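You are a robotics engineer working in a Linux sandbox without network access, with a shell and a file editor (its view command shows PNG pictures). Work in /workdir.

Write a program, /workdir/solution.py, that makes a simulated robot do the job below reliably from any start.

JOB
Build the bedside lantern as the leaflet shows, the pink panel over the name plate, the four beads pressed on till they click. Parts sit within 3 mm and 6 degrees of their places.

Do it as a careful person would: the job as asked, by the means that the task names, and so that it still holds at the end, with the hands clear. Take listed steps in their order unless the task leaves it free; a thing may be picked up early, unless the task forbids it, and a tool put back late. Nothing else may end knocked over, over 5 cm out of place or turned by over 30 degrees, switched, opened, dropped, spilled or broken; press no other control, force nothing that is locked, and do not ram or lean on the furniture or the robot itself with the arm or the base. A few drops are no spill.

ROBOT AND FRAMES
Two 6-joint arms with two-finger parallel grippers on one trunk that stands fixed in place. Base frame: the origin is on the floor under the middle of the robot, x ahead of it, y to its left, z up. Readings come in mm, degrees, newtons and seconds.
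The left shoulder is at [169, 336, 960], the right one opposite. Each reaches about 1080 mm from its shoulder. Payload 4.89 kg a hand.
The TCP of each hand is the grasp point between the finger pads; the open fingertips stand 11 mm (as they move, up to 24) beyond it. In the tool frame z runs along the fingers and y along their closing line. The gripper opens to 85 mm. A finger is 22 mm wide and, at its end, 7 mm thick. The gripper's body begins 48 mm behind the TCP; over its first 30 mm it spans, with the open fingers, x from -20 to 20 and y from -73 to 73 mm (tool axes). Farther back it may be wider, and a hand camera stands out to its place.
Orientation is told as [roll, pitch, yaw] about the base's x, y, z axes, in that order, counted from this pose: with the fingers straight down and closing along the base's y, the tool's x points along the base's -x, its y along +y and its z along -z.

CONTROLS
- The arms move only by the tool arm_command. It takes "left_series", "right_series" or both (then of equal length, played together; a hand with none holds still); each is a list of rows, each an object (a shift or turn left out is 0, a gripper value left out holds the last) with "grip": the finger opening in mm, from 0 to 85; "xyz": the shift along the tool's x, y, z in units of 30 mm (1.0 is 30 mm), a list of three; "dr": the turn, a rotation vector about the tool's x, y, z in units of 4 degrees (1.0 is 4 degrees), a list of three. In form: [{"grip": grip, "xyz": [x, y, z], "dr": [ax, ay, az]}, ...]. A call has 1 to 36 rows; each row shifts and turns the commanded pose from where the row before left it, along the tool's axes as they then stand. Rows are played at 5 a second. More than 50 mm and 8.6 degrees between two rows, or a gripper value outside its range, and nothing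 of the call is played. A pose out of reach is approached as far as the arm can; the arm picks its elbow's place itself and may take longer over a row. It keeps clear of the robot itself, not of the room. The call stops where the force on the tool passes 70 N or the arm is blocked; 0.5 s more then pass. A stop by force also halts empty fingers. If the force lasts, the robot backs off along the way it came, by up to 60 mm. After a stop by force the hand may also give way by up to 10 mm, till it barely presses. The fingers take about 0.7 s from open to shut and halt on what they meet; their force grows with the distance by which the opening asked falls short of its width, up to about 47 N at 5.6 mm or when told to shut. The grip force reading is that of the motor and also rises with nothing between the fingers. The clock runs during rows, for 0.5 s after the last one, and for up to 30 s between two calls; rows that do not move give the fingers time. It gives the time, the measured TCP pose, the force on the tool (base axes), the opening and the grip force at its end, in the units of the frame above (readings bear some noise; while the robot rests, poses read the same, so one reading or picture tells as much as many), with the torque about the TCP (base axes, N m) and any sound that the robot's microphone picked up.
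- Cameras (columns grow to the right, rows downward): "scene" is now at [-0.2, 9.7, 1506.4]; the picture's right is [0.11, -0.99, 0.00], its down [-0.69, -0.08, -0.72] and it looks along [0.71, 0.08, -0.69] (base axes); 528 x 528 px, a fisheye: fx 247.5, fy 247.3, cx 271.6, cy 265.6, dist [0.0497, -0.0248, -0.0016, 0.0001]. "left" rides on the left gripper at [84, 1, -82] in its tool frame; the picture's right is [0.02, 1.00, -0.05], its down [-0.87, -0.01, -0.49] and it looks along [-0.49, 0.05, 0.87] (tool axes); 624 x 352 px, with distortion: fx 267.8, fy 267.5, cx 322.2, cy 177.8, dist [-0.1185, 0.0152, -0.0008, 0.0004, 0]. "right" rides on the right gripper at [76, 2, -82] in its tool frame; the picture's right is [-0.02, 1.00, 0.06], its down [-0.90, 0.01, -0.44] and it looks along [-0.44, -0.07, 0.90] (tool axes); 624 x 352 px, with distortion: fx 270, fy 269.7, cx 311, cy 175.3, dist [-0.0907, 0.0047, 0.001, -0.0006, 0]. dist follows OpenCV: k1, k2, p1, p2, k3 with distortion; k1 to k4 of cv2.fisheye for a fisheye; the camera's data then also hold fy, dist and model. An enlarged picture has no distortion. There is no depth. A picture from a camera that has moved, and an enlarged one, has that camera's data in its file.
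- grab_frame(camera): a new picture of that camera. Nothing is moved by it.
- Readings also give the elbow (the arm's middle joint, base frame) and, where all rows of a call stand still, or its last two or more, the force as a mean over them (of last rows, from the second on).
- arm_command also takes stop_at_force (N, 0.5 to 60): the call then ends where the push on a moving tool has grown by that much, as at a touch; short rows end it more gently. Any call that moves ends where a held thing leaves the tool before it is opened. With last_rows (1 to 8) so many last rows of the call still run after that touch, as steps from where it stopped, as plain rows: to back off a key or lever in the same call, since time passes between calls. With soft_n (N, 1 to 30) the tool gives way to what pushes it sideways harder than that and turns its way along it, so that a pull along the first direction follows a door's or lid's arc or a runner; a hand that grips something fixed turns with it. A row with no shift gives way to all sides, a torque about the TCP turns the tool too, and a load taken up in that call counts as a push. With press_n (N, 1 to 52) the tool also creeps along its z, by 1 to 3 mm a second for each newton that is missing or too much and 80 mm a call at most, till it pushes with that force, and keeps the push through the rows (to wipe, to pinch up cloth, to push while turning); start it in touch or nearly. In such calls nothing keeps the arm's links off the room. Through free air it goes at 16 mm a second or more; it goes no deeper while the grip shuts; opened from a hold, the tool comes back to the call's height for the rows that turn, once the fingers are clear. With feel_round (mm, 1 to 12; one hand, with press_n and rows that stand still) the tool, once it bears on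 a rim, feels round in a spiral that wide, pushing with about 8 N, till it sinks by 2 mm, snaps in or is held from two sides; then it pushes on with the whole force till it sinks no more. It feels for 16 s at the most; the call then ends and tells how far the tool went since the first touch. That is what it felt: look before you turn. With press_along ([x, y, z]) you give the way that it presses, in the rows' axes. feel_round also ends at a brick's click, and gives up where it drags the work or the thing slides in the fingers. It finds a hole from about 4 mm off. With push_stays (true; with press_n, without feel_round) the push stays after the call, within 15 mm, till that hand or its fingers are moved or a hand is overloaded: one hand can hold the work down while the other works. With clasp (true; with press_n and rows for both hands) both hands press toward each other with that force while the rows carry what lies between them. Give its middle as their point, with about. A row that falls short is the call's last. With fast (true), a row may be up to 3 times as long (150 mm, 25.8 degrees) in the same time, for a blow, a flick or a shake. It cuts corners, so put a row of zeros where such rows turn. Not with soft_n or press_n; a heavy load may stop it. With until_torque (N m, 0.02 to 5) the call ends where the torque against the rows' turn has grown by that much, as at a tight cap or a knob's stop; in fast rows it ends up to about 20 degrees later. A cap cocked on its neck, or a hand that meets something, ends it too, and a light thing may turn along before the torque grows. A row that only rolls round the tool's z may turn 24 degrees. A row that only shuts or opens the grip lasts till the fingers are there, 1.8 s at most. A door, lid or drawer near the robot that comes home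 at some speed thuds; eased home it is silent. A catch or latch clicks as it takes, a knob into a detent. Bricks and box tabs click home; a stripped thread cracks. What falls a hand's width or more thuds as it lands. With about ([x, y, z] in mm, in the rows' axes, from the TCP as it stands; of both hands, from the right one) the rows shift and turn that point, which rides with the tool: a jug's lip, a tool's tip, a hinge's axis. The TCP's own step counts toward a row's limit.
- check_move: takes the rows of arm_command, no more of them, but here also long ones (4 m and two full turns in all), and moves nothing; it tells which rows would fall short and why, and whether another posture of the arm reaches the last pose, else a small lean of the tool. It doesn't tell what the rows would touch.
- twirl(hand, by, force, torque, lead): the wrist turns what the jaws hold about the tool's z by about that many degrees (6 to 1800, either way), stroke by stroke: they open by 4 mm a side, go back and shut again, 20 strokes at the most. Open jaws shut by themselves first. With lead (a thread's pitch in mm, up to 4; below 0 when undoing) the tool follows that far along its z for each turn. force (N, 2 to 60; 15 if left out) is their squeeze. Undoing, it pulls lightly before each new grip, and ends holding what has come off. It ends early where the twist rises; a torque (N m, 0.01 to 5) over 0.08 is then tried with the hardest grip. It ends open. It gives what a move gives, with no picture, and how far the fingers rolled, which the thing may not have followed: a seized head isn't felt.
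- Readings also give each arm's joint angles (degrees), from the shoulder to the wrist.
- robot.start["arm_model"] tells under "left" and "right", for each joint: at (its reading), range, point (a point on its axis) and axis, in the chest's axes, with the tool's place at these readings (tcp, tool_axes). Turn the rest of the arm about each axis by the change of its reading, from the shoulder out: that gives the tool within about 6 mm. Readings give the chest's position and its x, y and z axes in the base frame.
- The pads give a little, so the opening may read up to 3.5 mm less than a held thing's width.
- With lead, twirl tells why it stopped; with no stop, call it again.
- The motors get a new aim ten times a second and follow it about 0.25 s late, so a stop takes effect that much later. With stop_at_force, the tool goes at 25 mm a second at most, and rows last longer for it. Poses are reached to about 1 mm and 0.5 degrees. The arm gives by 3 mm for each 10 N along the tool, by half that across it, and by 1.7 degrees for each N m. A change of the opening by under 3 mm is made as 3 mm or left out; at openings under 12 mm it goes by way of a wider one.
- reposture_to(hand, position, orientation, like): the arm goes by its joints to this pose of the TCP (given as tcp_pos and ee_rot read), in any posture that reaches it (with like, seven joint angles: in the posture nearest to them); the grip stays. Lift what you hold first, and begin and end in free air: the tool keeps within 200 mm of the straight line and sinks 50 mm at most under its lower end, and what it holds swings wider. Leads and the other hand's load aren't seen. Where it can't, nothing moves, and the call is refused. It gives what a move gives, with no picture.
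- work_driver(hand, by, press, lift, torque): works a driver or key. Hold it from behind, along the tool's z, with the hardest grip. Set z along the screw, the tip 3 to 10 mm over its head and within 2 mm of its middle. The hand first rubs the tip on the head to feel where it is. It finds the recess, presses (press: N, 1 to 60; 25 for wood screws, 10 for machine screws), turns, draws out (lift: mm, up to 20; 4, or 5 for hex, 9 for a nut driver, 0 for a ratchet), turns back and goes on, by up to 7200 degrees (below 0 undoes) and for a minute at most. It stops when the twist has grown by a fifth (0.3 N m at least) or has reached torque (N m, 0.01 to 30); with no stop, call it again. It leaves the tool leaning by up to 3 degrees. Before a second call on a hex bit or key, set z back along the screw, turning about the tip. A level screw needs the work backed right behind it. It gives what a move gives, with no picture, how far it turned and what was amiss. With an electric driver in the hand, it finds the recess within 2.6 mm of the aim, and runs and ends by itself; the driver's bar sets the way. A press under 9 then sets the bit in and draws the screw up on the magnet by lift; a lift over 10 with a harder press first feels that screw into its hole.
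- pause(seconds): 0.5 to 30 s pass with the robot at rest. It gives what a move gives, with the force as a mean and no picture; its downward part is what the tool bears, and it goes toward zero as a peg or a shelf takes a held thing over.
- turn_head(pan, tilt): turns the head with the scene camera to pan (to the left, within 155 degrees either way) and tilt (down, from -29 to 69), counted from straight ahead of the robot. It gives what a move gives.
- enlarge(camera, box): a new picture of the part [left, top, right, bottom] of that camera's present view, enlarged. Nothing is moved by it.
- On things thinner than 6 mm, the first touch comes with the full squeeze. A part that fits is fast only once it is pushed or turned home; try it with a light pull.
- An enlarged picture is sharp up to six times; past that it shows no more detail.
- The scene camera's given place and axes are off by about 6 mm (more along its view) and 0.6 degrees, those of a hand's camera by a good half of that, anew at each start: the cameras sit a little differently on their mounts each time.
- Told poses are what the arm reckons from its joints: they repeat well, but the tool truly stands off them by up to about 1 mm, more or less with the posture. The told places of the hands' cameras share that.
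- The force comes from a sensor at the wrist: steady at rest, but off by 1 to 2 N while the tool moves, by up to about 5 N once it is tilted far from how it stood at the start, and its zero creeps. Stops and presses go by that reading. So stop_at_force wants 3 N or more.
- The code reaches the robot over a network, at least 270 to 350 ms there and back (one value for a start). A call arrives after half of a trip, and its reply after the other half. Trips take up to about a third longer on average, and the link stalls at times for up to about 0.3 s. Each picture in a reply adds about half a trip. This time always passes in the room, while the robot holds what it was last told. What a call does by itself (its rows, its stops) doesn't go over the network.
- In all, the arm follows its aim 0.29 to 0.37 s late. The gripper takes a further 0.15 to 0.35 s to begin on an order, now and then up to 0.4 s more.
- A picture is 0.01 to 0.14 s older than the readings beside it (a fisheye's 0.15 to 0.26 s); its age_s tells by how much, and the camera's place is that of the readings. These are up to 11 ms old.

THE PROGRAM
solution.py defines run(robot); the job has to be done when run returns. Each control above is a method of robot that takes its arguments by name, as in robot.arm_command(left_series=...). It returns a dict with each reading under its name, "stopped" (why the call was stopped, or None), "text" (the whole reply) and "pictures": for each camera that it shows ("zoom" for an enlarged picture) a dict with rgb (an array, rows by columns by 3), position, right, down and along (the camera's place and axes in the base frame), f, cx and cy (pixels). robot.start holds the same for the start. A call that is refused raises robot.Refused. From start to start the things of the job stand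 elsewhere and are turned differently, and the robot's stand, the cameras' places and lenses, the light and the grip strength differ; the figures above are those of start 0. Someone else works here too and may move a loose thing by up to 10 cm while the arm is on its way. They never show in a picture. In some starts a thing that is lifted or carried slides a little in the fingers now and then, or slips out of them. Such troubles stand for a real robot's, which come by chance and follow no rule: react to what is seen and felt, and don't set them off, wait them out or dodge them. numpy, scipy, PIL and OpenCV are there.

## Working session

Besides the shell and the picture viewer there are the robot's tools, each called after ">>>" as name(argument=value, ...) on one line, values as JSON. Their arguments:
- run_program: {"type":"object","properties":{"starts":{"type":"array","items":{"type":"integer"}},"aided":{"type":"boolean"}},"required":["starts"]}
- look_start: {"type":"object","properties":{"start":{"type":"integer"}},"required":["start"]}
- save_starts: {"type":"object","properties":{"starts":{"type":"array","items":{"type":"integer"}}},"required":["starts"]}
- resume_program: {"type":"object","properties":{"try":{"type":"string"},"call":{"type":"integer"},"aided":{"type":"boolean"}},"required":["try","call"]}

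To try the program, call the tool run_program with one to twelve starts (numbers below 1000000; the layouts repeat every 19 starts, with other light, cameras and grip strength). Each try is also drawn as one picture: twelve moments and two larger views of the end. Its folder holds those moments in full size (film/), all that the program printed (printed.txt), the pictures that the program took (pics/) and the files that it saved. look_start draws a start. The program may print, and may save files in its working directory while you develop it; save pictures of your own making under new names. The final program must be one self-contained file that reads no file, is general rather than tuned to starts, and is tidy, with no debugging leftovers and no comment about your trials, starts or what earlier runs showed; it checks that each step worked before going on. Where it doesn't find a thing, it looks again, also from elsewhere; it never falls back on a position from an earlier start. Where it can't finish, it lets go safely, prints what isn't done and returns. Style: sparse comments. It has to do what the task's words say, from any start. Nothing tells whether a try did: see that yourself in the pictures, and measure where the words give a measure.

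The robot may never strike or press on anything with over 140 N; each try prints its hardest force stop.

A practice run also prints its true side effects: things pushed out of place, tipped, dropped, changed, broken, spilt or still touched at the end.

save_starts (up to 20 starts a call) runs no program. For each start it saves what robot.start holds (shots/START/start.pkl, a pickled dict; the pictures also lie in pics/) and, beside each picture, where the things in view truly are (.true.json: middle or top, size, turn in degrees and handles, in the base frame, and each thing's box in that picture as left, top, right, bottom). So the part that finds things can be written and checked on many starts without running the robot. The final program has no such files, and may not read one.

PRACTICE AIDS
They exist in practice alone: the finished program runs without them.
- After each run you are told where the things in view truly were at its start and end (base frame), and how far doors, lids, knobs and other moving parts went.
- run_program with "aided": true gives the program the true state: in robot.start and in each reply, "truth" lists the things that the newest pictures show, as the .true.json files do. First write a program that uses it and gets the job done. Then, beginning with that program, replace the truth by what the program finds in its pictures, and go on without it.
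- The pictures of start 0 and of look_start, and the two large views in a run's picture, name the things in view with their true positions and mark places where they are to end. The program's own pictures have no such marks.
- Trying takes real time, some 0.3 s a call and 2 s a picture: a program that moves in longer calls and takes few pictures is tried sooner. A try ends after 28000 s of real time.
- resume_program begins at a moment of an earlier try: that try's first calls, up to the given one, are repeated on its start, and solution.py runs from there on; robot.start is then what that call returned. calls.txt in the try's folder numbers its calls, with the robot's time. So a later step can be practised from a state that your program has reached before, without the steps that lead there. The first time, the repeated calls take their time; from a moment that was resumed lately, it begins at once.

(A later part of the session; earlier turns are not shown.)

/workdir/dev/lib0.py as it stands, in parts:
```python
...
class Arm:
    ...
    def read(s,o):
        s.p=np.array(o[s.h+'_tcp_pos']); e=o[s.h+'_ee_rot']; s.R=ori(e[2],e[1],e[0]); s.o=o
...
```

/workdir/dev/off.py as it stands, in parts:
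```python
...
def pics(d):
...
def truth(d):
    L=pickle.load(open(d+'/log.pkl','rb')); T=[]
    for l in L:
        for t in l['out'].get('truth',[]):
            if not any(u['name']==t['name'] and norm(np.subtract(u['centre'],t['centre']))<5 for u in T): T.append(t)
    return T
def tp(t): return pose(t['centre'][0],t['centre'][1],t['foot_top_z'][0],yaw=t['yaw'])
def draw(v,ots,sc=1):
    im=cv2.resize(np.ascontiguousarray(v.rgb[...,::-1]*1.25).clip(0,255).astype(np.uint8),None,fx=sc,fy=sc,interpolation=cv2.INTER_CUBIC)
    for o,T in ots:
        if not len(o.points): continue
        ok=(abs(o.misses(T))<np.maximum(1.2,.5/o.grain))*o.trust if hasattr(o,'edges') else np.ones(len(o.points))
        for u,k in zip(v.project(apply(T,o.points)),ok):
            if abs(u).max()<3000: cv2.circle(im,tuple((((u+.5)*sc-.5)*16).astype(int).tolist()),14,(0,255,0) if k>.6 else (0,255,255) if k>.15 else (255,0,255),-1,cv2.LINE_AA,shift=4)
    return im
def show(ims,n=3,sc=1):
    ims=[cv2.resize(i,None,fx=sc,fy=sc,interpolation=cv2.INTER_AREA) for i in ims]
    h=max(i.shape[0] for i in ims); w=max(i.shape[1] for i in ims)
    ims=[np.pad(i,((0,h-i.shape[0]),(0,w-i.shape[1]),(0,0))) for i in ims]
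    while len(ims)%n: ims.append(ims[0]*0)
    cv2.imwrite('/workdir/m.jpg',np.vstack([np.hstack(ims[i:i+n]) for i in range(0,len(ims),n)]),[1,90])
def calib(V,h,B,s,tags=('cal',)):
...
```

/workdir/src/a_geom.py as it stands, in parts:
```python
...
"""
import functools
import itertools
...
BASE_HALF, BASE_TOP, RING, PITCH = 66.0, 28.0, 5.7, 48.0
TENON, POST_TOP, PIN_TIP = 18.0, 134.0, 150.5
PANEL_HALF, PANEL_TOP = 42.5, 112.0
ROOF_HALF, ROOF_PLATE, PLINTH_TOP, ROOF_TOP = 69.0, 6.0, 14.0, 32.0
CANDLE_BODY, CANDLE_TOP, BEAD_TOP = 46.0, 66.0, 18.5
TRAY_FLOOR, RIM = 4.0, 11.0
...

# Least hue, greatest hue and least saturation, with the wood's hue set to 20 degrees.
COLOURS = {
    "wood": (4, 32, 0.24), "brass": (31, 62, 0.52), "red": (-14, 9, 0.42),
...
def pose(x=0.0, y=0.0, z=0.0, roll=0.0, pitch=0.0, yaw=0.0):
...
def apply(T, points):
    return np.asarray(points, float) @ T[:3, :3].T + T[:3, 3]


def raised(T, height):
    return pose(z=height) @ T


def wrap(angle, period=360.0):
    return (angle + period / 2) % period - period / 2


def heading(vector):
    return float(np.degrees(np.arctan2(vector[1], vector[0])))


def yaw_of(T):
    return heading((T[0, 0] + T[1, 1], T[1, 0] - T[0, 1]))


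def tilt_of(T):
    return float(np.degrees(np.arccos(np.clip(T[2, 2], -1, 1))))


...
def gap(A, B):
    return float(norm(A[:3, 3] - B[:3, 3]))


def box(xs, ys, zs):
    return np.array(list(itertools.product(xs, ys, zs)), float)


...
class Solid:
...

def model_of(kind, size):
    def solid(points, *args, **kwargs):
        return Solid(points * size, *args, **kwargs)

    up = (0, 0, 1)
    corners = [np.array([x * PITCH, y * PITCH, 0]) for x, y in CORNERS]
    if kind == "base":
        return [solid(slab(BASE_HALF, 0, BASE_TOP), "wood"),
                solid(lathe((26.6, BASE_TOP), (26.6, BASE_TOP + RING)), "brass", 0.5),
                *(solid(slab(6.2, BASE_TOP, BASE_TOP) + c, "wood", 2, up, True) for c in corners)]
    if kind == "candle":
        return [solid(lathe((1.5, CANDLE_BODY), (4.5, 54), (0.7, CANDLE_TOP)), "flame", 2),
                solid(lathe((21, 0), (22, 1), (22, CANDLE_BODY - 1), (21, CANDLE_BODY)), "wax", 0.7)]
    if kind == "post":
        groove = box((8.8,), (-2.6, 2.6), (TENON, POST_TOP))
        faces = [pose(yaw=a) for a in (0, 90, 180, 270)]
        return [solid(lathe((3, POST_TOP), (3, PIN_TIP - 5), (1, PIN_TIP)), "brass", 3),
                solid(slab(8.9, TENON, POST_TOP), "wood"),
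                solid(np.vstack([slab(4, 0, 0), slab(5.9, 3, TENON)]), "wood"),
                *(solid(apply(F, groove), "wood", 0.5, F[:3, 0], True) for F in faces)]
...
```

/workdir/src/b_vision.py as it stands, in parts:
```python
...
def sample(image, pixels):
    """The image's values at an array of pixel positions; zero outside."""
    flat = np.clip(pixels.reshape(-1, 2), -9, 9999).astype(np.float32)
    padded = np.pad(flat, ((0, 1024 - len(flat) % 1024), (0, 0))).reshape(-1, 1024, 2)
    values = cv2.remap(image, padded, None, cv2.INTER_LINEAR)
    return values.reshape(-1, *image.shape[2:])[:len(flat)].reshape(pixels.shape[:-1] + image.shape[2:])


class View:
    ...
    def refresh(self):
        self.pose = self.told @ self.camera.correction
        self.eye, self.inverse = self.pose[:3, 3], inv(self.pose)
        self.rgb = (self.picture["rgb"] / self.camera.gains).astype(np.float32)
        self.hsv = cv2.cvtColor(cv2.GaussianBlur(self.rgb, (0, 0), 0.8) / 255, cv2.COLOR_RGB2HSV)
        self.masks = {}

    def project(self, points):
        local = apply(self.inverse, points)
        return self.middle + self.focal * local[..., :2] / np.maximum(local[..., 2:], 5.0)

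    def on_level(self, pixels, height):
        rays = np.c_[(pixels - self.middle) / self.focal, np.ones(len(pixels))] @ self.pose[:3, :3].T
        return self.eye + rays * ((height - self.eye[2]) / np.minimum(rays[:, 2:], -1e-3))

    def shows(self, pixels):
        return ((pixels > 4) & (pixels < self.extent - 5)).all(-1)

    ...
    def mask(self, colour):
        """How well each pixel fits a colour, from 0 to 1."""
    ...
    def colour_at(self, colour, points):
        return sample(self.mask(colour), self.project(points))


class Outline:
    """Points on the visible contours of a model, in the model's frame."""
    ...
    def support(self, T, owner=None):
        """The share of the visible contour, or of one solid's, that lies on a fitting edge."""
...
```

View /workdir/m.jpg

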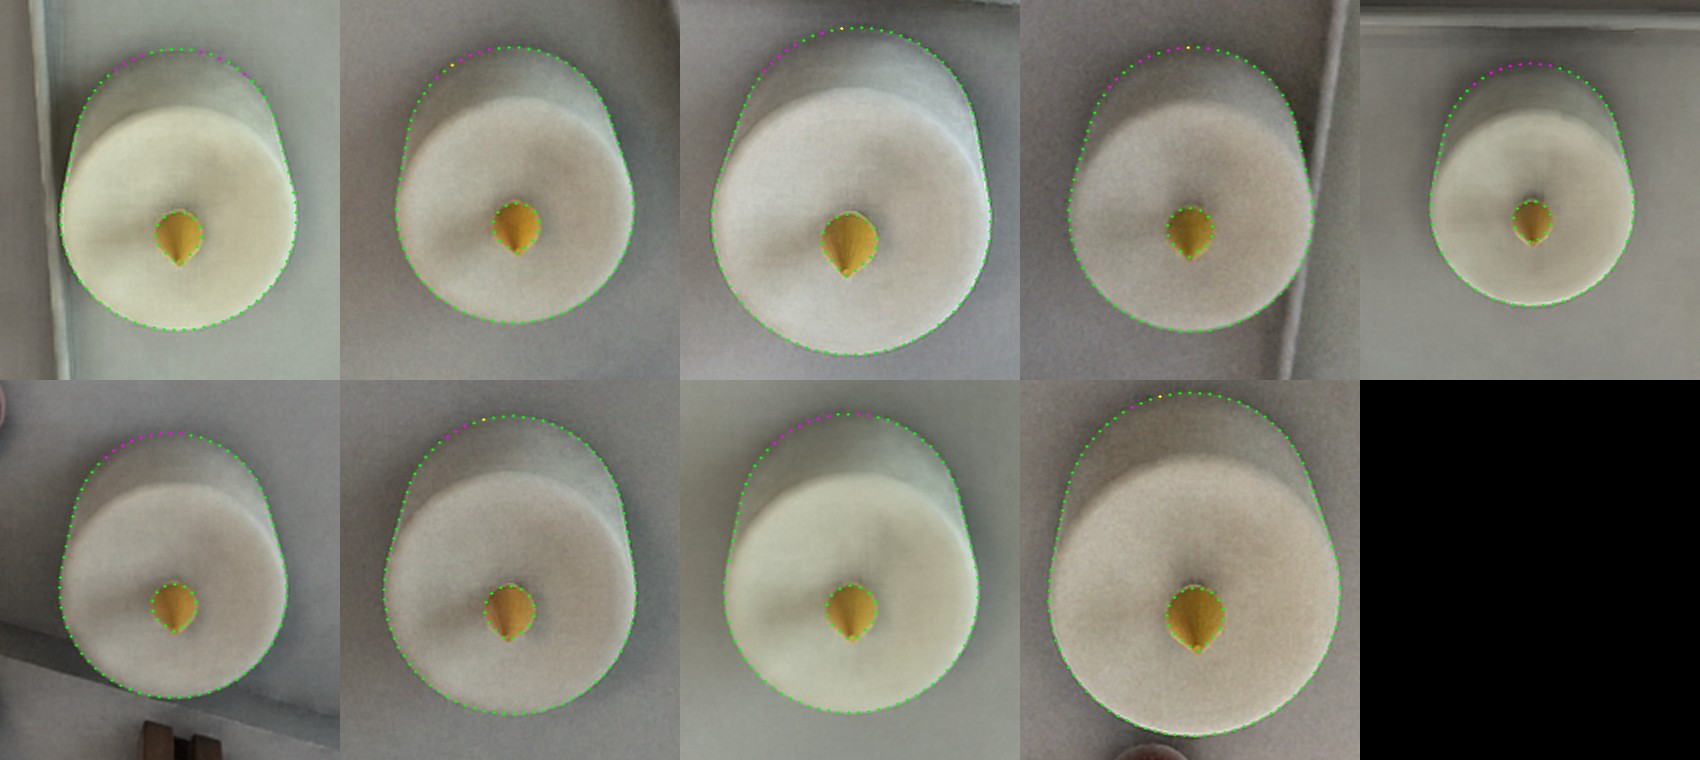

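```bash
cd /workdir && sed -i 's/CANDLE_BODY, CANDLE_TOP, BEAD_TOP = 46.0, 66.0, 18.5/CANDLE_BODY, CANDLE_TOP, BEAD_TOP = 45.0, 65.5, 18.5/; s/(1.5, CANDLE_BODY), (4.5, 54)/(1.5, CANDLE_BODY), (4.2, 51.5)/' src/a_geom.py && cat > dev/t9.py <<'E'
exec(open('/workdir/dev/off.py').read())
ims=[]
for n in (20,21,22,23,24,25,27,28,38,45):
    d=f'runs/006_start{n}'; V=pics(d); T=truth(d); b=[t for t in T if t['name'].endswith('base')][0]
    print(n,[ (t['name'],t['centre'],t['size'],t['yaw']) for t in T if not any(k in t['name'] for k in('panel','post','bead','candle','roof','base'))])
    v=[v for v in V if v.tag=='leaf'][0]; ims.append(draw(v,[])[60:400])
show(ims,4,.85)
E
python3 dev/t9.py
```

```text
20 [('lantern leaflet', [959.0, 36.0, 866.0], [420.0, 193.0, 265.0], -88.0)]
21 [('lantern leaflet', [984.0, 347.0, 868.0], [420.0, 193.0, 265.0], -76.0)]
22 [('lantern leaflet', [860.0, 270.0, 872.0], [420.0, 193.0, 265.0], -69.0)]
23 [('lantern leaflet', [971.0, 57.0, 867.0], [420.0, 193.0, 265.0], -82.0)]Traceback (most recent call last):
  File "/workdir/dev/t9.py", line 5, in <module>
    print(n,[ (t['name'],t['centre'],t['size'],t['yaw']) for t in T if not any(k in t['name'] for k in('panel','post','bead','candle','roof','base'))])
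                                     ~^^^^^^^^
KeyError: 'size'
```

View /workdir/m.jpg

```text
The path /workdir/m.jpg does not exist. Please provide a valid path.
```

```bash
cd /workdir && cat > dev/t9.py <<'E'
exec(open('/workdir/dev/off.py').read())
ims=[]
for n in (20,21,22,23,24,25,27,28,38,45):
    d=f'runs/006_start{n}'; V=pics(d); T=truth(d); b=[t for t in T if t['name'].endswith('base')][0]
    print(n,[t for t in T if 'size' not in t][:1])
    L=[t for t in T if 'leaflet' in t['name'] and 'size' in t]
    if not L: continue
    u=[v for v in V if v.tag=='sbase'][0]; M=model_of('base',b['size'][0]/132)
    C=np.eye(4)
    for k in range(2):
        x,O=fit([(u,M,lambda x:u.pose@inv(pose(*x))@u.inverse@tp(b),[])],[4,4,6,.5,.5,.5],25 if k==0 else 5)
        u.camera.correction=u.camera.correction@pose(*x); u.refresh()
    v=[v for v in V if v.tag=='leaf'][0]; v.refresh()
    F=tp(L[0])@pose(y=-96.5,roll=70)
    a,c=np.meshgrid(np.arange(-230,230.),np.arange(340,-20.,-1))
    im=(sample(v.rgb,v.project(apply(F,np.stack([a,c,0*a],-1))))[...,::-1]*1.3).clip(0,255).astype(np.uint8).copy()
    for k in range(-200,201,100): cv2.line(im,(k+230,0),(k+230,999),(255,200,0),1)
    for k in range(0,301,100): cv2.line(im,(0,340-k),(999,340-k),(255,200,0),1)
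    ims.append(im)
show(ims,4,.95)
E
python3 dev/t9.py
```

```text
20 []
21 []
22 []
23 []
24 [{'name': 'pink pyjama shorts', 'centre': [635.0, -633.0, 772.0], 'corners': [[538.0, -564.0, 740.0], [548.0, -715.0, 773.0], [777.0, -691.0, 741.0], [768.0, -569.0, 742.0]], 'top_z': 854.0, 'own_corners': [[618.0, -677.0, 740.0], [747.0, -686.0, 740.0], [761.0, -582.0, 745.0], [618.0, -536.0, 741.0]], 'lies_open': 0.18, 'neck': [712.0, -623.0, 740.0]}]
25 [{'name': 'pink pyjama shorts', 'centre': [566.0, -575.0, 781.0], 'corners': [[466.0, -510.0, 749.0], [483.0, -660.0, 781.0], [710.0, -627.0, 750.0], [697.0, -506.0, 751.0]], 'top_z': 862.0, 'own_corners': [[551.0, -619.0, 749.0], [681.0, -623.0, 749.0], [690.0, -519.0, 753.0], [545.0, -479.0, 750.0]], 'lies_open': 0.18, 'neck': [643.0, -562.0, 749.0]}]
27 []
28 [{'name': 'pink pyjama shorts', 'centre': [649.0, -560.0, 783.0], 'corners': [[544.0, -504.0, 751.0], [574.0, -652.0, 784.0], [797.0, -598.0, 752.0], [773.0, -479.0, 753.0]], 'top_z': 865.0, 'own_corners': [[638.0, -605.0, 751.0], [768.0, -597.0, 751.0], [768.0, -493.0, 755.0], [620.0, -466.0, 752.0]], 'lies_open': 0.18, 'neck': [725.0, -540.0, 751.0]}]
38 [{'name': 'pink pyjama shorts', 'centre': [932.0, -528.0, 771.0], 'corners': [[823.0, -481.0, 739.0], [865.0, -626.0, 772.0], [1083.0, -554.0, 740.0], [1049.0, -437.0, 741.0]], 'top_z': 853.0, 'own_corners': [[925.0, -574.0, 739.0], [1053.0, -555.0, 739.0], [1045.0, -451.0, 743.0], [895.0, -437.0, 740.0]], 'lies_open': 0.18, 'neck': [1006.0, -501.0, 739.0]}]
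45 [{'name': 'pink pyjama shorts', 'centre': [572.0, -618.0, 768.0], 'corners': [[472.0, -554.0, 736.0], [490.0, -704.0, 768.0], [717.0, -669.0, 737.0], [702.0, -548.0, 738.0]], 'top_z': 849.0, 'own_corners': [[558.0, -662.0, 736.0], [687.0, -665.0, 736.0], [696.0, -561.0, 740.0], [550.0, -522.0, 737.0]], 'lies_open': 0.18, 'neck': [649.0, -604.0, 736.0]}]
```

View /workdir/m.jpg

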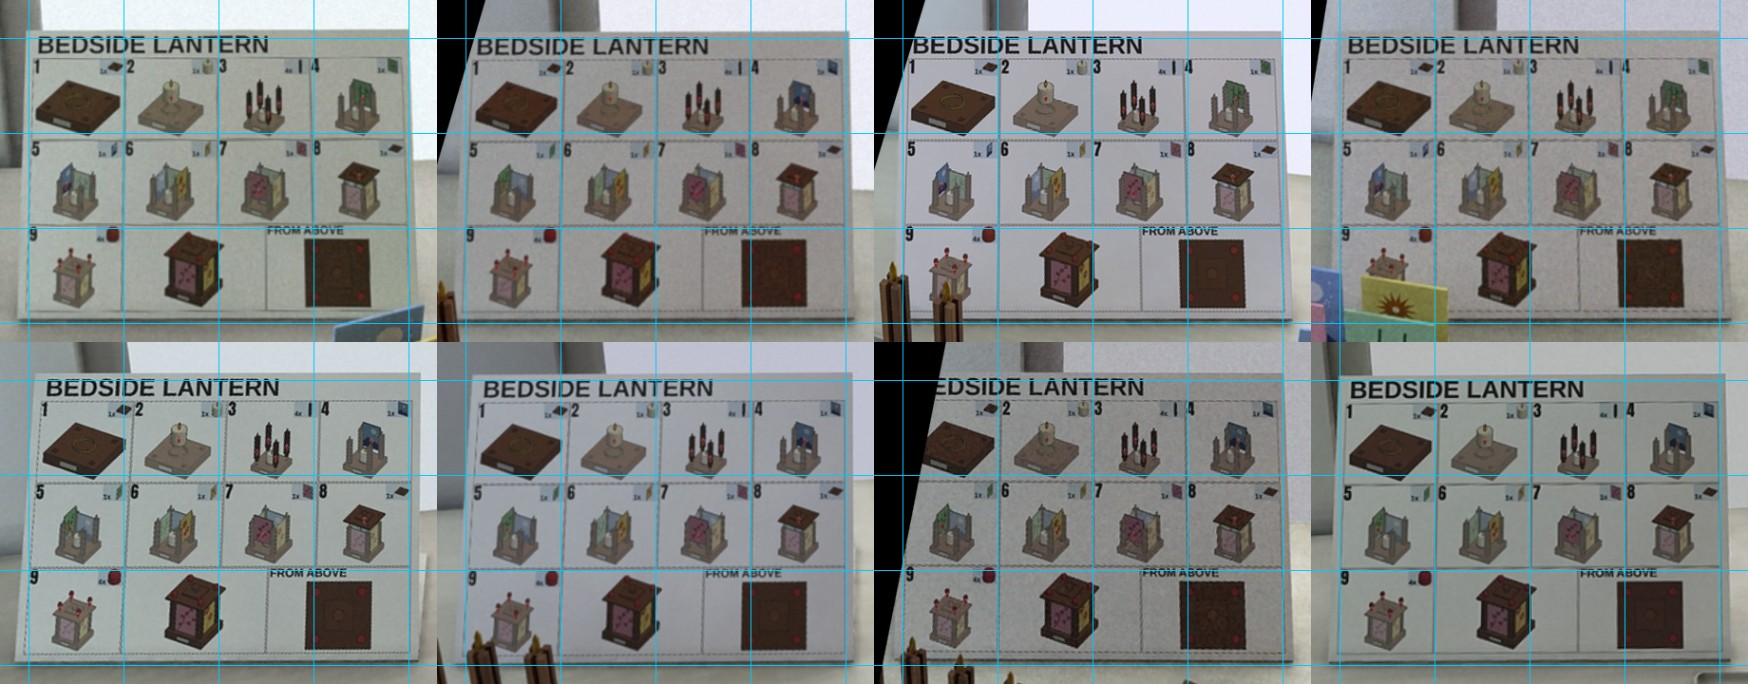

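```bash
cd /workdir && cat > src/c_find.py <<'E'


# Finding things

class Thing:
    """A part or a fixture. Its slot is its place on the base, once it has been put there."""

    def __init__(self, kind, size, T, slot=None):
        self.kind, self.size, self.pose, self.slot = kind, size, T, slot
        self.model = model_of(kind, size)
        self.sure = True

    @property
    def body(self):
        return self.model, self.pose

    @property
    def points(self):
        return apply(self.pose, np.vstack([solid.points for solid in self.model]))

    @property
    def cloud(self):
        return apply(self.pose, np.vstack([solid.cloud for solid in self.model if solid.normal is None]))

    @property
    def middle(self):
        return apply(self.pose, (0, 0, KINDS[self.kind].height * self.size / 2))

    def refit(self, views, others, reach=5.0, depth=0.7):
        """Fits the pose of a loose thing; gives how much of it is in view and how well that agrees."""
        tilt = KINDS[self.kind].wobble if tilt_of(self.pose) < 20 else 1.0
        middle, start = self.middle, self.pose
        blockers = [other.body for other in others if other is not self]

        def place(x):
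            return pose(*(middle + x[:3]), *x[3:]) @ pose(*-middle) @ start

        x, outlines = fit([(view, self.model, place, blockers) for view in views],
                          (reach, reach, depth, tilt, tilt, 6), reach)
        self.pose = place(x)
        return judge(outlines, self.pose)


def judge(outlines, T):
    shares = np.array([outline.visible for outline in outlines])
    return shares.max(), shares @ [outline.support(T) for outline in outlines] / max(shares.sum(), 1e-6)


def guesses(view, kind, size, rests, level, most):
    """The likeliest (score, thing) pairs for a kind of part that rests on a level in one of some poses."""
    model, found = model_of(kind, size), []
    step = KINDS[kind].grid
    pixels = np.argwhere(view.mask(model[0].colour) > 0.5)[:, ::-1]
    for height, group in itertools.groupby(rests, lambda rest: round(apply(rest, model[0].centre)[2])):
        group = list(group)
        spots = view.on_level(pixels, level + height)[:, :2]
        spots = spots[(spots[:, 0] > 250) & (spots[:, 0] < 1150) & (abs(spots[:, 1]) < 900)]
        cells = np.unique(np.round(spots / step) @ (1, 1j)) * step
        tiles = np.round(cells / 100)
        for tile in np.unique(tiles):
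            own = cells[tiles == tile]
            for rest in group:
                poses = np.repeat(raised(rest, level)[None], len(own), 0)
                poses[:, :2, 3] += np.c_[own.real, own.imag] - apply(rest, model[0].centre)[:2]
                outline = Outline(view, model, poses.mean(0), spacing=12)
                if outline.visible > 0.3:
                    scores = outline.scores(poses, 0.8 * step)
                    found += [(scores[i], poses[i]) for i in np.argsort(-scores)[:12 * most] if scores[i] > 0.3]
    best = []
    for score, T in sorted(found, key=lambda entry: -entry[0]):
        if len(best) < most and all(gap(T, thing.pose) > 14 for _, thing in best):
            best.append((score, Thing(kind, size, T)))
    return best


def standing(kind):
    return [pose(yaw=yaw) for yaw in np.arange(0, KINDS[kind].symmetry, 22.5 if kind == "post" else 7.5)]


def sheet_pose(x, y, level, yaw):
    """The leaflet's sheet: x to the right from the middle of its foot, y up the page."""
    return pose(x, y, level, yaw=yaw) @ pose(roll=90 - SHEET_LEAN)


def find_leaflet(view, level):
    """Gives how well the three dark figures match, and the leaflet's x, y and yaw."""
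    inner = box((-0.7, 0, 0.7), (-0.7, 0, 0.7), (0,))
    angles = np.arange(12) * np.pi / 6
    rim = np.c_[np.cos(angles), np.sin(angles), 0 * angles]
    shade = np.log(view.rgb.mean(2) + 10)

    def match(trials):
        poses = np.array([sheet_pose(x, y, level, yaw) for x, y, yaw in trials])
        contrasts = []
        for middle, half, power in FIGURES:
            edge = rim / norm(rim, power, axis=1, keepdims=True) * (*half, 0)
            light, dark = (sample(shade, view.project((points + (*middle, 0)) @ poses[:, :3, :3].transpose(0, 2, 1)
                                                      + poses[:, None, :3, 3]))
                           for points in (edge + 5 * rim, np.vstack([edge - 4 * rim, inner * (*half, 0) / 2])))
            contrasts.append((light.mean(1) - dark.mean(1)) * (dark.min(1) > 1))
        scores = np.mean(contrasts, 0) + np.min(contrasts, 0)
        return scores.max() / 2, trials[scores.argmax()]

    first = apply(sheet_pose(0, 0, level, 0), (*FIGURES[0][0], 0))
    spots = view.on_level(np.argwhere(view.mask("wood") > 0.5)[:, ::-1], first[2])[:, :2]
    spots = np.unique(np.round(np.vstack([spots, (0, 0)]) / 10), axis=0) * 10
    score, best = match(np.array([(*(spot - apply(pose(yaw=yaw), first)[:2]), yaw)
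                                  for yaw in range(-135, -44, 3) for spot in spots]))
    for step in (4, 2, 1):
        score, best = match(best + box(*[np.arange(-2, 3)] * 3) * (step, step, step / 3))
    return score, best


def read_leaflet(view, sheet):
    """The (colour, side) of each of the four panel steps, or None if they can't be made out."""
    def share(colour, cell, spot, half):
        points = box(np.linspace(-half, half, 7), np.linspace(-8, 8, 7), (0,)) + (*np.add(cell, spot), 0)
        return view.colour_at(colour, apply(sheet, points)).mean()

    marks = [{(colour, side): share(colour, cell, spot, 5) + 2 * share(colour, cell, ICON, 7)
              for colour in PANELS for side, spot in PANEL_SPOTS.items()} for cell in PANEL_CELLS]
    readings = [tuple(zip(colours, sides)) for colours in itertools.permutations(PANELS)
                for sides in itertools.permutations(PANEL_SPOTS)]
    ranked = sorted((sum(mark[step] for mark, step in zip(marks, reading)), reading)
                    for reading in readings if ("pink", FRONT) in reading)
    trace("leaflet", ranked[-1], ranked[-2][0])
    return ranked[-1][1] if ranked[-1][0] - ranked[-2][0] > 0.3 else None
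E
python3 - <<'E'
s=open('src/a_geom.py').read()
s=s.replace('''
# Least hue''','''FRONT, RIGHT, BACK, LEFT = 0, 90, 180, 270

# height, width between the jaws, height of the fingertips in the grip, length of the way into
# its place, turn that leaves it the same, tilt it may stand at, step of the search for it
Kind = collections.namedtuple("Kind", "height width tips entry symmetry wobble grid")
KINDS = {
    "base": Kind(BASE_TOP, 0, 0, 0, 90, 0, 6),
    "candle": Kind(CANDLE_TOP, 44, 17, RING, 7.5, 0, 2),
    "post": Kind(PIN_TIP, 18, 102, TENON, 90, 1, 2.5),
    "roof": Kind(ROOF_TOP, 24, PLINTH_TOP + 1.5, PIN_TIP - POST_TOP, 90, 0.3, 6),
    "bead": Kind(BEAD_TOP, 17.5, 2.5, PIN_TIP - POST_TOP - ROOF_PLATE, 7.5, 0, 2.5),
    **dict.fromkeys(PANELS, Kind(PANEL_TOP, 3, 82, POST_TOP - TENON, 180, 2.5, 4)),
}

# The leaflet's page: its dark figures (middle, half size, squareness), the cells of the panel
# steps, and where a cell shows the part's icon and the panel on each side.
SHEET_LEAN = 28.0
FIGURES = (((-154, 221), (46, 29), 1.4), ((-27, 55), (29, 38), 2.5), ((126, 51), (35, 35), 8))
PANEL_CELLS = ((152, 229), (-152, 143), (-51, 143), (51, 143))
ICON, PANEL_SPOTS = (41, 34), {BACK: (3, 10), LEFT: (-11, 5), RIGHT: (14, 1), FRONT: (-8, -3)}

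# Least hue''')
s=s.replace("import functools","import collections\nimport functools").replace("def model_of","@functools.lru_cache(None)\ndef model_of")
open('src/a_geom.py','w').write(s)
E
cat >> dev/off.py <<'E'
def trace(*a): print(*a)
def scene_cal(V,b):
    u=[v for v in V if v.tag=='sbase'][0]; M=model_of('base',b['size'][0]/132)
    for k in range(2):
        x,O=fit([(u,M,lambda x:u.pose@inv(pose(*x))@u.inverse@tp(b),[])],[4,4,6,.5,.5,.5],25 if k==0 else 5)
        u.camera.correction=u.camera.correction@pose(*x); u.refresh()
    for v in V: v.refresh()
E
cat > dev/t9.py <<'E'
exec(open('/workdir/dev/off.py').read())
ims=[]
for n in (20,21,22,23,24,25,27,28,38,45):
    d=f'runs/006_start{n}'; V=pics(d); T=truth(d); b=[t for t in T if t['name'].endswith('base')][0]
    scene_cal(V,b); z=b['foot_top_z'][0]; t=time.time()
    w=[v for v in V if v.tag=='wide'][0]; v=[v for v in V if v.tag=='leaf'][0]
    r0=find_leaflet(w,z); sc,(x,y,yaw)=find_leaflet(v,z); F=sheet_pose(x,y,z,yaw)
    print(n,'%.2f'%r0[0],r0[1],'%.2f'%sc,np.array([x,y,yaw]),'%.1fs'%(time.time()-t)); read_leaflet(v,F)
    a,c=np.meshgrid(np.arange(-220,220.,.5),np.arange(300,0.,-.5))
    ims.append((sample(v.rgb,v.project(apply(F,np.stack([a,c,0*a],-1))))[...,::-1]*1.4).clip(0,255))
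im=np.mean(ims,0).astype(np.uint8).copy(); im2=ims[4].astype(np.uint8).copy()
P=lambda a,b:(int((a+220)*2),int((300-b)*2))
for i in(im,im2):
  for c in PANEL_CELLS:
    for sp,h in [(s,5) for s in PANEL_SPOTS.values()]+[(ICON,7)]:
        q=np.add(c,sp); cv2.rectangle(i,P(q[0]-h,q[1]-8),P(q[0]+h,q[1]+8),(255,255,0),1)
  for m,h,p in FIGURES:
    for a in np.arange(24)*np.pi/12:
        r=np.array([np.cos(a),np.sin(a)]); cv2.circle(i,P(*(r/norm(r,p)*h+m)),2,(0,255,0),-1)
show([im,im2],2)
E
python3 dev/t9.py
```

```text
20 0.83 [861.25  35.   -88.67] 0.95 [861.45  32.78 -89.33] 1.1s
leaflet (np.float32(3.0750756), (('green', 180), ('blue', 270), ('yellow', 90), ('pink', 0))) 2.432839
21 0.80 [889.53 325.79 -77.  ] 0.90 [888.53 324.79 -77.33] 1.1s
leaflet (np.float32(3.8938527), (('blue', 180), ('green', 270), ('yellow', 90), ('pink', 0))) 3.133286
22 0.99 [769.33 234.05 -69.67] 1.06 [768.33 233.05 -70.33] 1.1s
leaflet (np.float32(3.693007), (('green', 180), ('blue', 270), ('yellow', 90), ('pink', 0))) 2.9021506
23 0.83 [876.62  42.67 -82.67] 0.96 [874.62  41.67 -83.67] 1.0s
leaflet (np.float32(2.9109278), (('green', 180), ('blue', 270), ('yellow', 90), ('pink', 0))) 2.2976885
24 0.94 [ 950.95  -26.59 -109.67] 0.99 [ 951.95  -26.59 -110.33] 0.9s
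leaflet (np.float32(4.493017), (('blue', 180), ('green', 270), ('yellow', 90), ('pink', 0))) 3.6899242
25 0.83 [ 797.5    58.94 -102.  ] 0.93 [ 794.5    58.94 -102.67] 0.9s
leaflet (np.float32(3.9331474), (('blue', 180), ('green', 270), ('yellow', 90), ('pink', 0))) 2.982345
27 0.94 [855.62 120.67 -81.67] 0.51 [849.33 123.64 -93.33] 0.9s
leaflet (np.float32(0.7059362), (('green', 270), ('blue', 90), ('yellow', 180), ('pink', 0))) 0.7059362
28 0.83 [891.45  24.78 -86.  ] 0.96 [890.45  22.78 -86.33] 1.0s
leaflet (np.float32(3.0603237), (('green', 180), ('blue', 270), ('yellow', 90), ('pink', 0))) 2.5424159
38 0.98 [1069.33   50.64  -93.33] 0.99 [1065.33   50.64  -94.  ] 0.9s
leaflet (np.float32(3.6379116), (('blue', 180), ('green', 270), ('yellow', 90), ('pink', 0))) 2.9729123
45 0.97 [865.45 -21.22 -87.33] 1.02 [860.45 -21.22 -88.  ] 1.2s
leaflet (np.float32(3.264882), (('blue', 180), ('green', 270), ('yellow', 90), ('pink', 0))) 2.6530304
```

View /workdir/m.jpg

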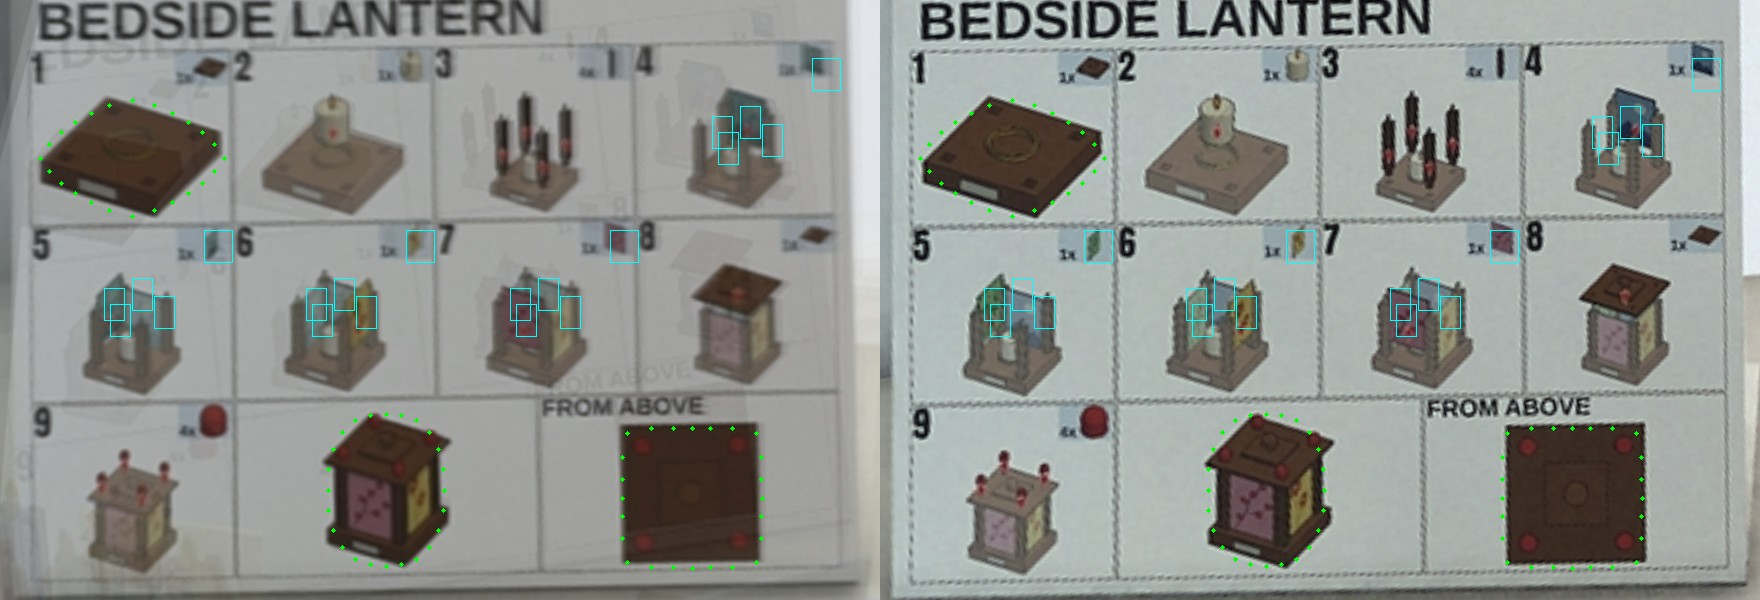

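```bash
cd /workdir && python3 - <<'E'
s=open('src/a_geom.py').read()
s=s.replace("FIGURES = (((-154, 221), (46, 29), 1.4), ((-27, 55), (29, 38), 2.5), ((126, 51), (35, 35), 8))","FIGURES = (((-154, 221), (46, 29), 1.4), ((-26, 55), (29, 38), 2.5), ((126, 54), (35, 35), 8))")
s=s.replace("((152, 229), (-152, 143), (-51, 143), (51, 143))","((150, 234), (-152, 143), (-51, 143), (50, 144))").replace("BACK: (3, 10)","BACK: (3, 9)")
open('src/a_geom.py','w').write(s)
E
cat > src/d_world.py <<'E'


class World:
    """What is known of the table: the lantern so far, the loose parts, the trays and the leaflet."""

    def __init__(self, base):
        self.base = base
        self.fitted, self.loose, self.fixtures = [], [], []
        self.held = None

    @property
    def size(self):
        return self.base.size

    @property
    def level(self):
        return self.base.pose[2, 3]

    @property
    def things(self):
        return [self.base, *self.fitted, *self.loose, *self.fixtures]

    def known(self, *kinds):
        return [thing for thing in self.loose if thing.kind in kinds and thing.sure]

    def left_over(self, kind):
        used = sum(thing.kind == kind for thing in [*self.fitted, self.held] if thing)
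        return (4 if kind in ("post", "bead") else 1) - used

    def missing(self, kinds=PARTS):
        return [kind for kind in kinds if len(self.known(kind)) < self.left_over(kind)]

    def track(self, view, reach):
        """Updates the loose things in view; one that isn't there any more stays as an obstacle only."""
        for thing in self.loose:
            if view.shows(view.project(thing.middle)):
                before = thing.pose
                visible, support = thing.refit([view], [t for t in self.things if t.sure], reach)
                if visible > 0.7:
                    thing.sure = support > 0.4
                if visible < 0.5 or support < 0.5:
                    thing.pose = before

    def discover(self, view, kinds=PARTS, rests=standing, floor=None):
        """Looks for those of the given kinds that are missing."""
        candidates = []
        for kind in self.missing(kinds):
            height = (7 if kind == "post" else 6 if kind in PANELS else TRAY_FLOOR) if floor is None else floor
            candidates += guesses(view, kind, self.size, rests(kind), self.level + height * self.size, 10)
        for score, thing in sorted(candidates, key=lambda entry: -entry[0]):
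            others = [other for other in self.things if other.sure]
            if not self.missing([thing.kind]) or self.taken(thing, others):
                continue
            visible, support = thing.refit([view], others, 6, 2)
            trace("  guess", thing.kind, thing.pose[:3, 3], "score %.2f visible %.2f support %.2f" % (score, visible, support))
            if visible > 0.4 and support > 0.55 and not self.taken(thing, others):
                self.loose.append(thing)
                same = [other for other in self.loose if other.kind == thing.kind]
                if len(same) > self.left_over(thing.kind):
                    self.loose.remove(min(same, key=lambda other: (other.sure, gap(other.pose, thing.pose))))

    @staticmethod
    def taken(thing, others):
        return any(norm(thing.middle - other.middle) < (60 if {thing.kind, other.kind} == {"roof", "base"} else 12)
                   for other in others if other.kind in KINDS)

    def add_trays(self):
        """Infers each tray from the parts that stand in its racks."""
        for name, racked, others, places in (
                ("post tray", ["post"], ["candle", "bead"], box((-78, -26, 26, 78), (85,), (0,))),
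                ("panel tray", PANELS, ["roof"], box((-52.5, 52.5), (56.5, 103.5), (0,)))):
            racked, others = self.known(*racked), self.known(*others)
            if len(racked) < 2 or not others:
                continue
            places, feet = places * self.size, np.array([(*thing.pose[:2, 3], self.level) for thing in racked])

            def misfit(T):
                offsets = norm(apply(T, places) - feet[:, None], axis=2).min(1)
                outside = abs(apply(inv(T), [thing.middle for thing in others])[:, :2]) / self.size - (104, 124)
                return np.minimum(offsets, 15).sum() + np.clip(outside, 0, 15).sum()

            best = min((pose(*a, yaw=heading(b - a) - heading(d - c)) @ pose(*-c)
                        for a, b in itertools.combinations(feet, 2)
                        for c, d in itertools.permutations(places, 2)), key=misfit)
            self.fixtures = [thing for thing in self.fixtures if thing.kind != name] + [Thing(name, self.size, best)]
E
sed -i 's/^FRONT, RIGHT/PARTS = ("candle", "post", *PANELS, "roof", "bead")\nFRONT, RIGHT/' src/a_geom.py
cat >> dev/off.py <<'E'
def kind_of(t):
    n=t['name']
    return n.split()[0] if n.endswith('panel') else n.split()[-1]
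def err(th,T):
    c=[t for t in T if kind_of(t)==th.kind.split()[-1]]
    if not c: return None
    m=th.middle if th.kind in KINDS else th.pose[:3,3]
    t=min(c,key=lambda t:norm(t['centre']-m)); return m-t['centre'],wrap(yaw_of(th.pose)-t['yaw'],KINDS[th.kind].symmetry if th.kind in KINDS else 360)
E
cat > dev/t10.py <<'E'
exec(open('/workdir/dev/off.py').read())
LOG=[]
def trace(*a): LOG.append(a)
for n in (20,21,22,23,24,25,27,28,38,45):
    d=f'runs/006_start{n}'; V=pics(d); T=truth(d); b=[t for t in T if t['name'].endswith('base')][0]
    scene_cal(V,b); z=b['foot_top_z'][0]
    w=[v for v in V if v.tag=='wide'][0]; sc,(x,y,yaw)=find_leaflet(w,z)
    t0=time.time(); G=guesses(w,'base',1.0,standing('base'),740,4)
    print(n,'base',[('%.2f'%s,int(norm(g.middle-b['centre']))) for s,g in G],'%.1fs'%(time.time()-t0))
    for h in('left','right'): B,s,_,_=calib(V,h,tp(b),b['size'][0]/132)
    for tags in(('sposts','spanels'),('over',)):
        W=World(Thing('base',s,tp(b))); W.fixtures.append(Thing('leaflet',1,pose(x,y,z,yaw=yaw))); t0=time.time(); LOG.clear()
        for v in V:
            if v.tag in tags: W.discover(v)
        W.add_trays()
        E=[(th.kind,err(th,T)) for th in W.loose+W.fixtures[1:]]
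        print('  ',tags[0],'%.1fs'%(time.time()-t0),'missing',W.missing(),'bad',[(k,e[0][:2].round(0).tolist(),round(e[1])) for k,e in E if e and (norm(e[0][:2])>4 or abs(e[1])>4)],'rej',[(a[1],a[3].split()[1::2]) for a in LOG if .4<float(a[3].split()[-1])<.7 and float(a[3].split()[-3])>.3])
E
python3 dev/t10.py
```

```text
20 base [('0.75', 5), ('0.59', 323), ('0.33', 278), ('0.31', 332)] 0.5s
   sposts 1.4s missing ['blue', 'green'] bad [('post', [-2.0, 2.0], 36), ('pink', [17.0, -7.0], -3), ('panel tray', [-11.0, 21.0], -24)] rej [('bead', ['0.69', '1.00', '0.69']), ('pink', ['0.65', '1.00', '0.67']), ('yellow', ['0.58', '1.00', '0.66'])]
   over 1.7s missing ['blue'] bad [('green', [25.0, -34.0], 6), ('candle', [205.0, -3.0], 1), ('post', [-2.0, -1.0], 7), ('post', [-1.0, -0.0], -5), ('post', [-2.0, 0.0], 14), ('yellow', [23.0, -52.0], -2), ('panel tray', [31.0, -85.0], 24)] rej [('candle', ['0.74', '1.00', '0.58']), ('pink', ['0.47', '0.49', '0.41']), ('blue', ['0.46', '1.00', '0.42']), ('blue', ['0.44', '1.00', '0.42']), ('blue', ['0.43', '1.00', '0.43']), ('blue', ['0.39', '1.00', '0.41']), ('pink', ['0.56', '1.00', '0.69'])]
21 base [('0.73', 2), ('0.50', 267), ('0.39', 257)] 0.4s
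   sposts 1.5s missing ['blue', 'pink'] bad [('post', [-3.0, 1.0], 28)] rej [('post', ['0.83', '1.00', '0.66']), ('blue', ['0.56', '0.33', '0.61']), ('yellow', ['0.66', '1.00', '0.62']), ('green', ['0.65', '1.00', '0.63']), ('pink', ['0.49', '0.47', '0.55']), ('blue', ['0.35', '0.67', '0.53'])]
   over 1.3s missing [] bad [('post', [-1.0, -1.0], 44), ('yellow', [22.0, -54.0], -2), ('pink', [32.0, -63.0], 0), ('post', [-2.0, -1.0], 18), ('panel tray', [19.0, 68.0], -102)] rej [('post', ['0.68', '1.00', '0.59']), ('pink', ['0.64', '0.64', '0.64']), ('post', ['0.63', '1.00', '0.69'])]
22 base [('0.57', 4), ('0.54', 250), ('0.33', 232), ('0.31', 268)] 0.5s
   sposts 1.4s missing ['blue', 'green'] bad [('post', [2.0, 0.0], 4), ('yellow', [-7.0, 1.0], 1), ('panel tray', [-4.0, -1.0], 3)] rej [('bead', ['0.70', '1.00', '0.69']), ('yellow', ['0.67', '1.00', '0.63']), ('pink', ['0.64', '1.00', '0.58']), ('blue', ['0.36', '0.63', '0.53']), ('green', ['0.35', '0.68', '0.51'])]
   over 1.6s missing [] bad [('post', [-2.0, 0.0], 23), ('green', [35.0, -56.0], 2)] rej [('yellow', ['0.62', '0.53', '0.46']), ('yellow', ['0.61', '0.63', '0.55']), ('pink', ['0.45', '0.42', '0.44']), ('pink', ['0.43', '0.31', '0.43']), ('pink', ['0.36', '0.42', '0.52'])]
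23 base [('0.68', 8), ('0.43', 285), ('0.40', 291)] 0.4s
   sposts 1.4s missing ['blue'] bad [('post', [-1.0, -1.0], -18), ('bead', [-4.0, -0.0], -1), ('yellow', [12.0, 3.0], 19), ('panel tray', [5.0, -1.0], 3)] rej [('candle', ['0.94', '1.00', '0.52']), ('pink', ['0.35', '0.54', '0.41']), ('pink', ['0.68', '1.00', '0.66']), ('green', ['0.68', '1.00', '0.63']), ('yellow', ['0.37', '0.62', '0.58']), ('blue', ['0.37', '0.58', '0.45'])]
   over 1.1s missing [] bad [('candle', [149.0, -50.0], -2), ('post', [189.0, 340.0], -38), ('post', [-1.0, -1.0], -7), ('post', [-0.0, -2.0], -11), ('post', [-1.0, -1.0], 4)] rej [('blue', ['0.67', '1.00', '0.64']), ('candle', ['0.53', '0.80', '0.55']), ('candle', ['0.46', '0.79', '0.44']), ('candle', ['0.43', '0.80', '0.45']), ('candle', ['0.38', '1.00', '0.59']), ('post', ['0.36', '0.49', '0.61']), ('post', ['0.35', '0.69', '0.43']), ('post', ['0.33', '0.58', '0.55']), ('post', ['0.47', '1.00', '0.62']), ('post', ['0.45', '0.92', '0.55']), ('post', ['0.42', '1.00', '0.68'])]
24 base [('0.43', 5), ('0.35', 282), ('0.30', 296)] 0.4s
   sposts 1.2s missing ['blue', 'green'] bad [('post', [0.0, -3.0], 38), ('roof', [-6.0, 0.0], 0), ('yellow', [-5.0, 1.0], 1), ('pink', [-4.0, 3.0], 2), ('panel tray', [-48.0, 7.0], 0)] rej [('candle', ['0.97', '1.00', '0.43']), ('candle', ['0.95', '1.00', '0.43']), ('candle', ['0.93', '1.00', '0.44']), ('post', ['0.87', '1.00', '0.64']), ('yellow', ['0.68', '1.00', '0.63']), ('pink', ['0.68', '1.00', '0.61']), ('green', ['0.32', '0.61', '0.53'])]
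   over 1.1s missing ['post'] bad [('candle', [182.0, 116.0], -3), ('post', [-1.0, -2.0], -13), ('post', [-2.0, -0.0], 44), ('post tray', [2.0, -4.0], 2)] rej [('candle', ['0.53', '0.79', '0.51']), ('candle', ['0.52', '0.71', '0.54']), ('candle', ['0.51', '0.80', '0.45']), ('candle', ['0.45', '0.80', '0.51']), ('candle', ['0.43', '1.00', '0.44']), ('candle', ['0.40', '0.79', '0.55']), ('candle', ['0.35', '0.88', '0.59']), ('post', ['0.56', '0.94', '0.61']), ('post', ['0.49', '1.00', '0.50']), ('post', ['0.46', '0.99', '0.42'])]
25 base [('0.70', 12), ('0.46', 198), ('0.37', 197), ('0.32', 24)] 0.4s
   sposts 1.2s missing ['yellow', 'pink'] bad [('post', [-4.0, 1.0], -35)] rej [('post', ['0.85', '1.00', '0.65']), ('blue', ['0.67', '1.00', '0.62']), ('green', ['0.65', '1.00', '0.63']), ('pink', ['0.48', '0.49', '0.50'])]
   over 1.9s missing [] bad [('post', [-2.0, 1.0], 15), ('candle', [79.0, 8.0], 2), ('post', [-3.0, -1.0], 9), ('post', [-4.0, -1.0], -41)] rej [('post', ['0.66', '1.00', '0.68']), ('candle', ['0.62', '1.00', '0.48']), ('candle', ['0.61', '1.00', '0.51']), ('candle', ['0.60', '1.00', '0.58']), ('post', ['0.59', '1.00', '0.66']), ('pink', ['0.53', '0.44', '0.52']), ('pink', ['0.45', '0.57', '0.47']), ('pink', ['0.44', '0.43', '0.50']), ('green', ['0.37', '0.36', '0.43']), ('green', ['0.37', '0.44', '0.41']), ('green', ['0.36', '0.59', '0.41']), ('pink', ['0.32', '0.54', '0.44']), ('green', ['0.60', '1.00', '0.64'])]
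27 base [('0.39', 9), ('0.34', 261)] 0.4s
   sposts 1.2s missing ['green', 'yellow'] bad [('candle', [193.0, 47.0], 3), ('pink', [-4.0, 1.0], -1), ('panel tray', [-49.0, 2.0], 0)] rej [('candle', ['0.90', '1.00', '0.47']), ('candle', ['0.87', '1.00', '0.55']), ('pink', ['0.67', '1.00', '0.65']), ('blue', ['0.66', '1.00', '0.54']), ('blue', ['0.65', '1.00', '0.63'])]
   over 1.9s missing [] bad [('post', [-2.0, -1.0], 8), ('post', [-1.0, -0.0], 7), ('post', [-0.0, -1.0], 5)] rej [('candle', ['0.76', '1.00', '0.52']), ('candle', ['0.56', '0.33', '0.46']), ('candle', ['0.49', '0.79', '0.50']), ('candle', ['0.49', '0.80', '0.53']), ('yellow', ['0.48', '0.41', '0.45']), ('yellow', ['0.60', '1.00', '0.62']), ('blue', ['0.57', '1.00', '0.69'])]
28 base [('0.50', 13), ('0.39', 271), ('0.34', 270)] 0.4s
   sposts 1.2s missing ['post', 'blue', 'pink'] bad [('post', [-0.0, 2.0], 13), ('green', [10.0, -6.0], -3), ('panel tray', [-0.0, -46.0], 32)] rej [('candle', ['0.90', '1.00', '0.52']), ('post', ['0.80', '1.00', '0.63']), ('post', ['0.71', '1.00', '0.50']), ('yellow', ['0.60', '1.00', '0.61']), ('pink', ['0.55', '0.59', '0.53']), ('pink', ['0.33', '0.48', '0.46'])]
   over 1.7s missing [] bad [('post', [-0.0, -1.0], -4), ('post', [-1.0, 0.0], 19), ('blue', [10.0, -0.0], 10)] rej [('candle', ['0.75', '1.00', '0.53']), ('candle', ['0.74', '1.00', '0.41']), ('candle', ['0.69', '1.00', '0.45']), ('post', ['0.64', '1.00', '0.65']), ('blue', ['0.59', '0.46', '0.66']), ('candle', ['0.54', '0.80', '0.41']), ('candle', ['0.51', '0.77', '0.45']), ('green', ['0.52', '1.00', '0.62'])]
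38 base [('0.53', 3), ('0.31', 19), ('0.30', 251)] 0.3s
   sposts 1.3s missing ['yellow', 'roof', 'bead'] bad [('post', [0.0, -2.0], -12), ('post', [2.0, -4.0], 0), ('bead', [3.0, -3.0], -2), ('green', [8.0, 7.0], 2), ('blue', [5.0, 4.0], 3), ('pink', [9.0, 6.0], 3)] rej [('candle', ['0.92', '1.00', '0.46']), ('candle', ['0.91', '1.00', '0.49']), ('candle', ['0.90', '1.00', '0.50']), ('candle', ['0.88', '1.00', '0.66']), ('yellow', ['0.36', '0.80', '0.41']), ('yellow', ['0.33', '0.63', '0.49'])]
   over 0.9s missing ['bead'] bad [('bead', [-6.0, -0.0], 3), ('candle', [-184.0, 443.0], -3), ('post', [0.0, -0.0], -9)] rej [('post', ['0.73', '1.00', '0.68'])]
45 base [('0.46', 6), ('0.35', 304), ('0.31', 366), ('0.31', 12)] 0.5s
   sposts 1.0s missing ['bead'] bad [('blue', [4.0, 3.0], 2), ('green', [6.0, 6.0], 2), ('yellow', [6.0, 3.0], 2), ('pink', [7.0, 6.0], 2), ('panel tray', [9.0, 5.0], 0)] rej [('pink', ['0.41', '0.53', '0.43'])]
   over 0.9s missing ['bead'] bad [('candle', [-91.0, 539.0], -1), ('post', [-1.0, -1.0], -4), ('post', [-1.0, -0.0], -4)] rej [('candle', ['0.58', '0.78', '0.46']), ('candle', ['0.54', '0.75', '0.41']), ('candle', ['0.39', '0.78', '0.47']), ('candle', ['0.36', '0.66', '0.63']), ('bead', ['0.42', '1.00', '0.50'])]
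```

```bash
cd /workdir && cat >> dev/off.py <<'E'
def lab(v):
    C=dict(wood=(30,70,130),brass=(0,170,255),red=(0,0,255),pink=(255,100,255),yellow=(0,255,255),green=(0,200,0),blue=(255,80,0))
    im=np.zeros(v.rgb.shape)
    for k,c in C.items(): m=v.mask(k)[...,None]; im=im*(1-m)+m*c
    return im.astype(np.uint8)
E
python3 - <<'E'
exec(open('/workdir/dev/off.py').read())
ims=[];ims2=[]
for n,tag,k in((27,'sposts',0),(24,'sbase',0),(24,'over',1),(21,'over',1)):
    V=pics(f'runs/006_start{n}'); v=[v for v in V if v.tag==tag][k]
    a,b=draw(v,[]),lab(v)
    if tag[0]=='s': a,b=a[80:432],b[80:432]
    ims+=[a,b]; print(v.camera.gains,v.camera.hue_shift)
show(ims,4,.75)
E
```

```text
[1.03 1.01 0.96] -3.4906178
[1.04 0.94 1.02] 1.3569984
[1.1  0.94 0.96] 1.7909966
[1.01 1.01 0.98] -0.9342098
```

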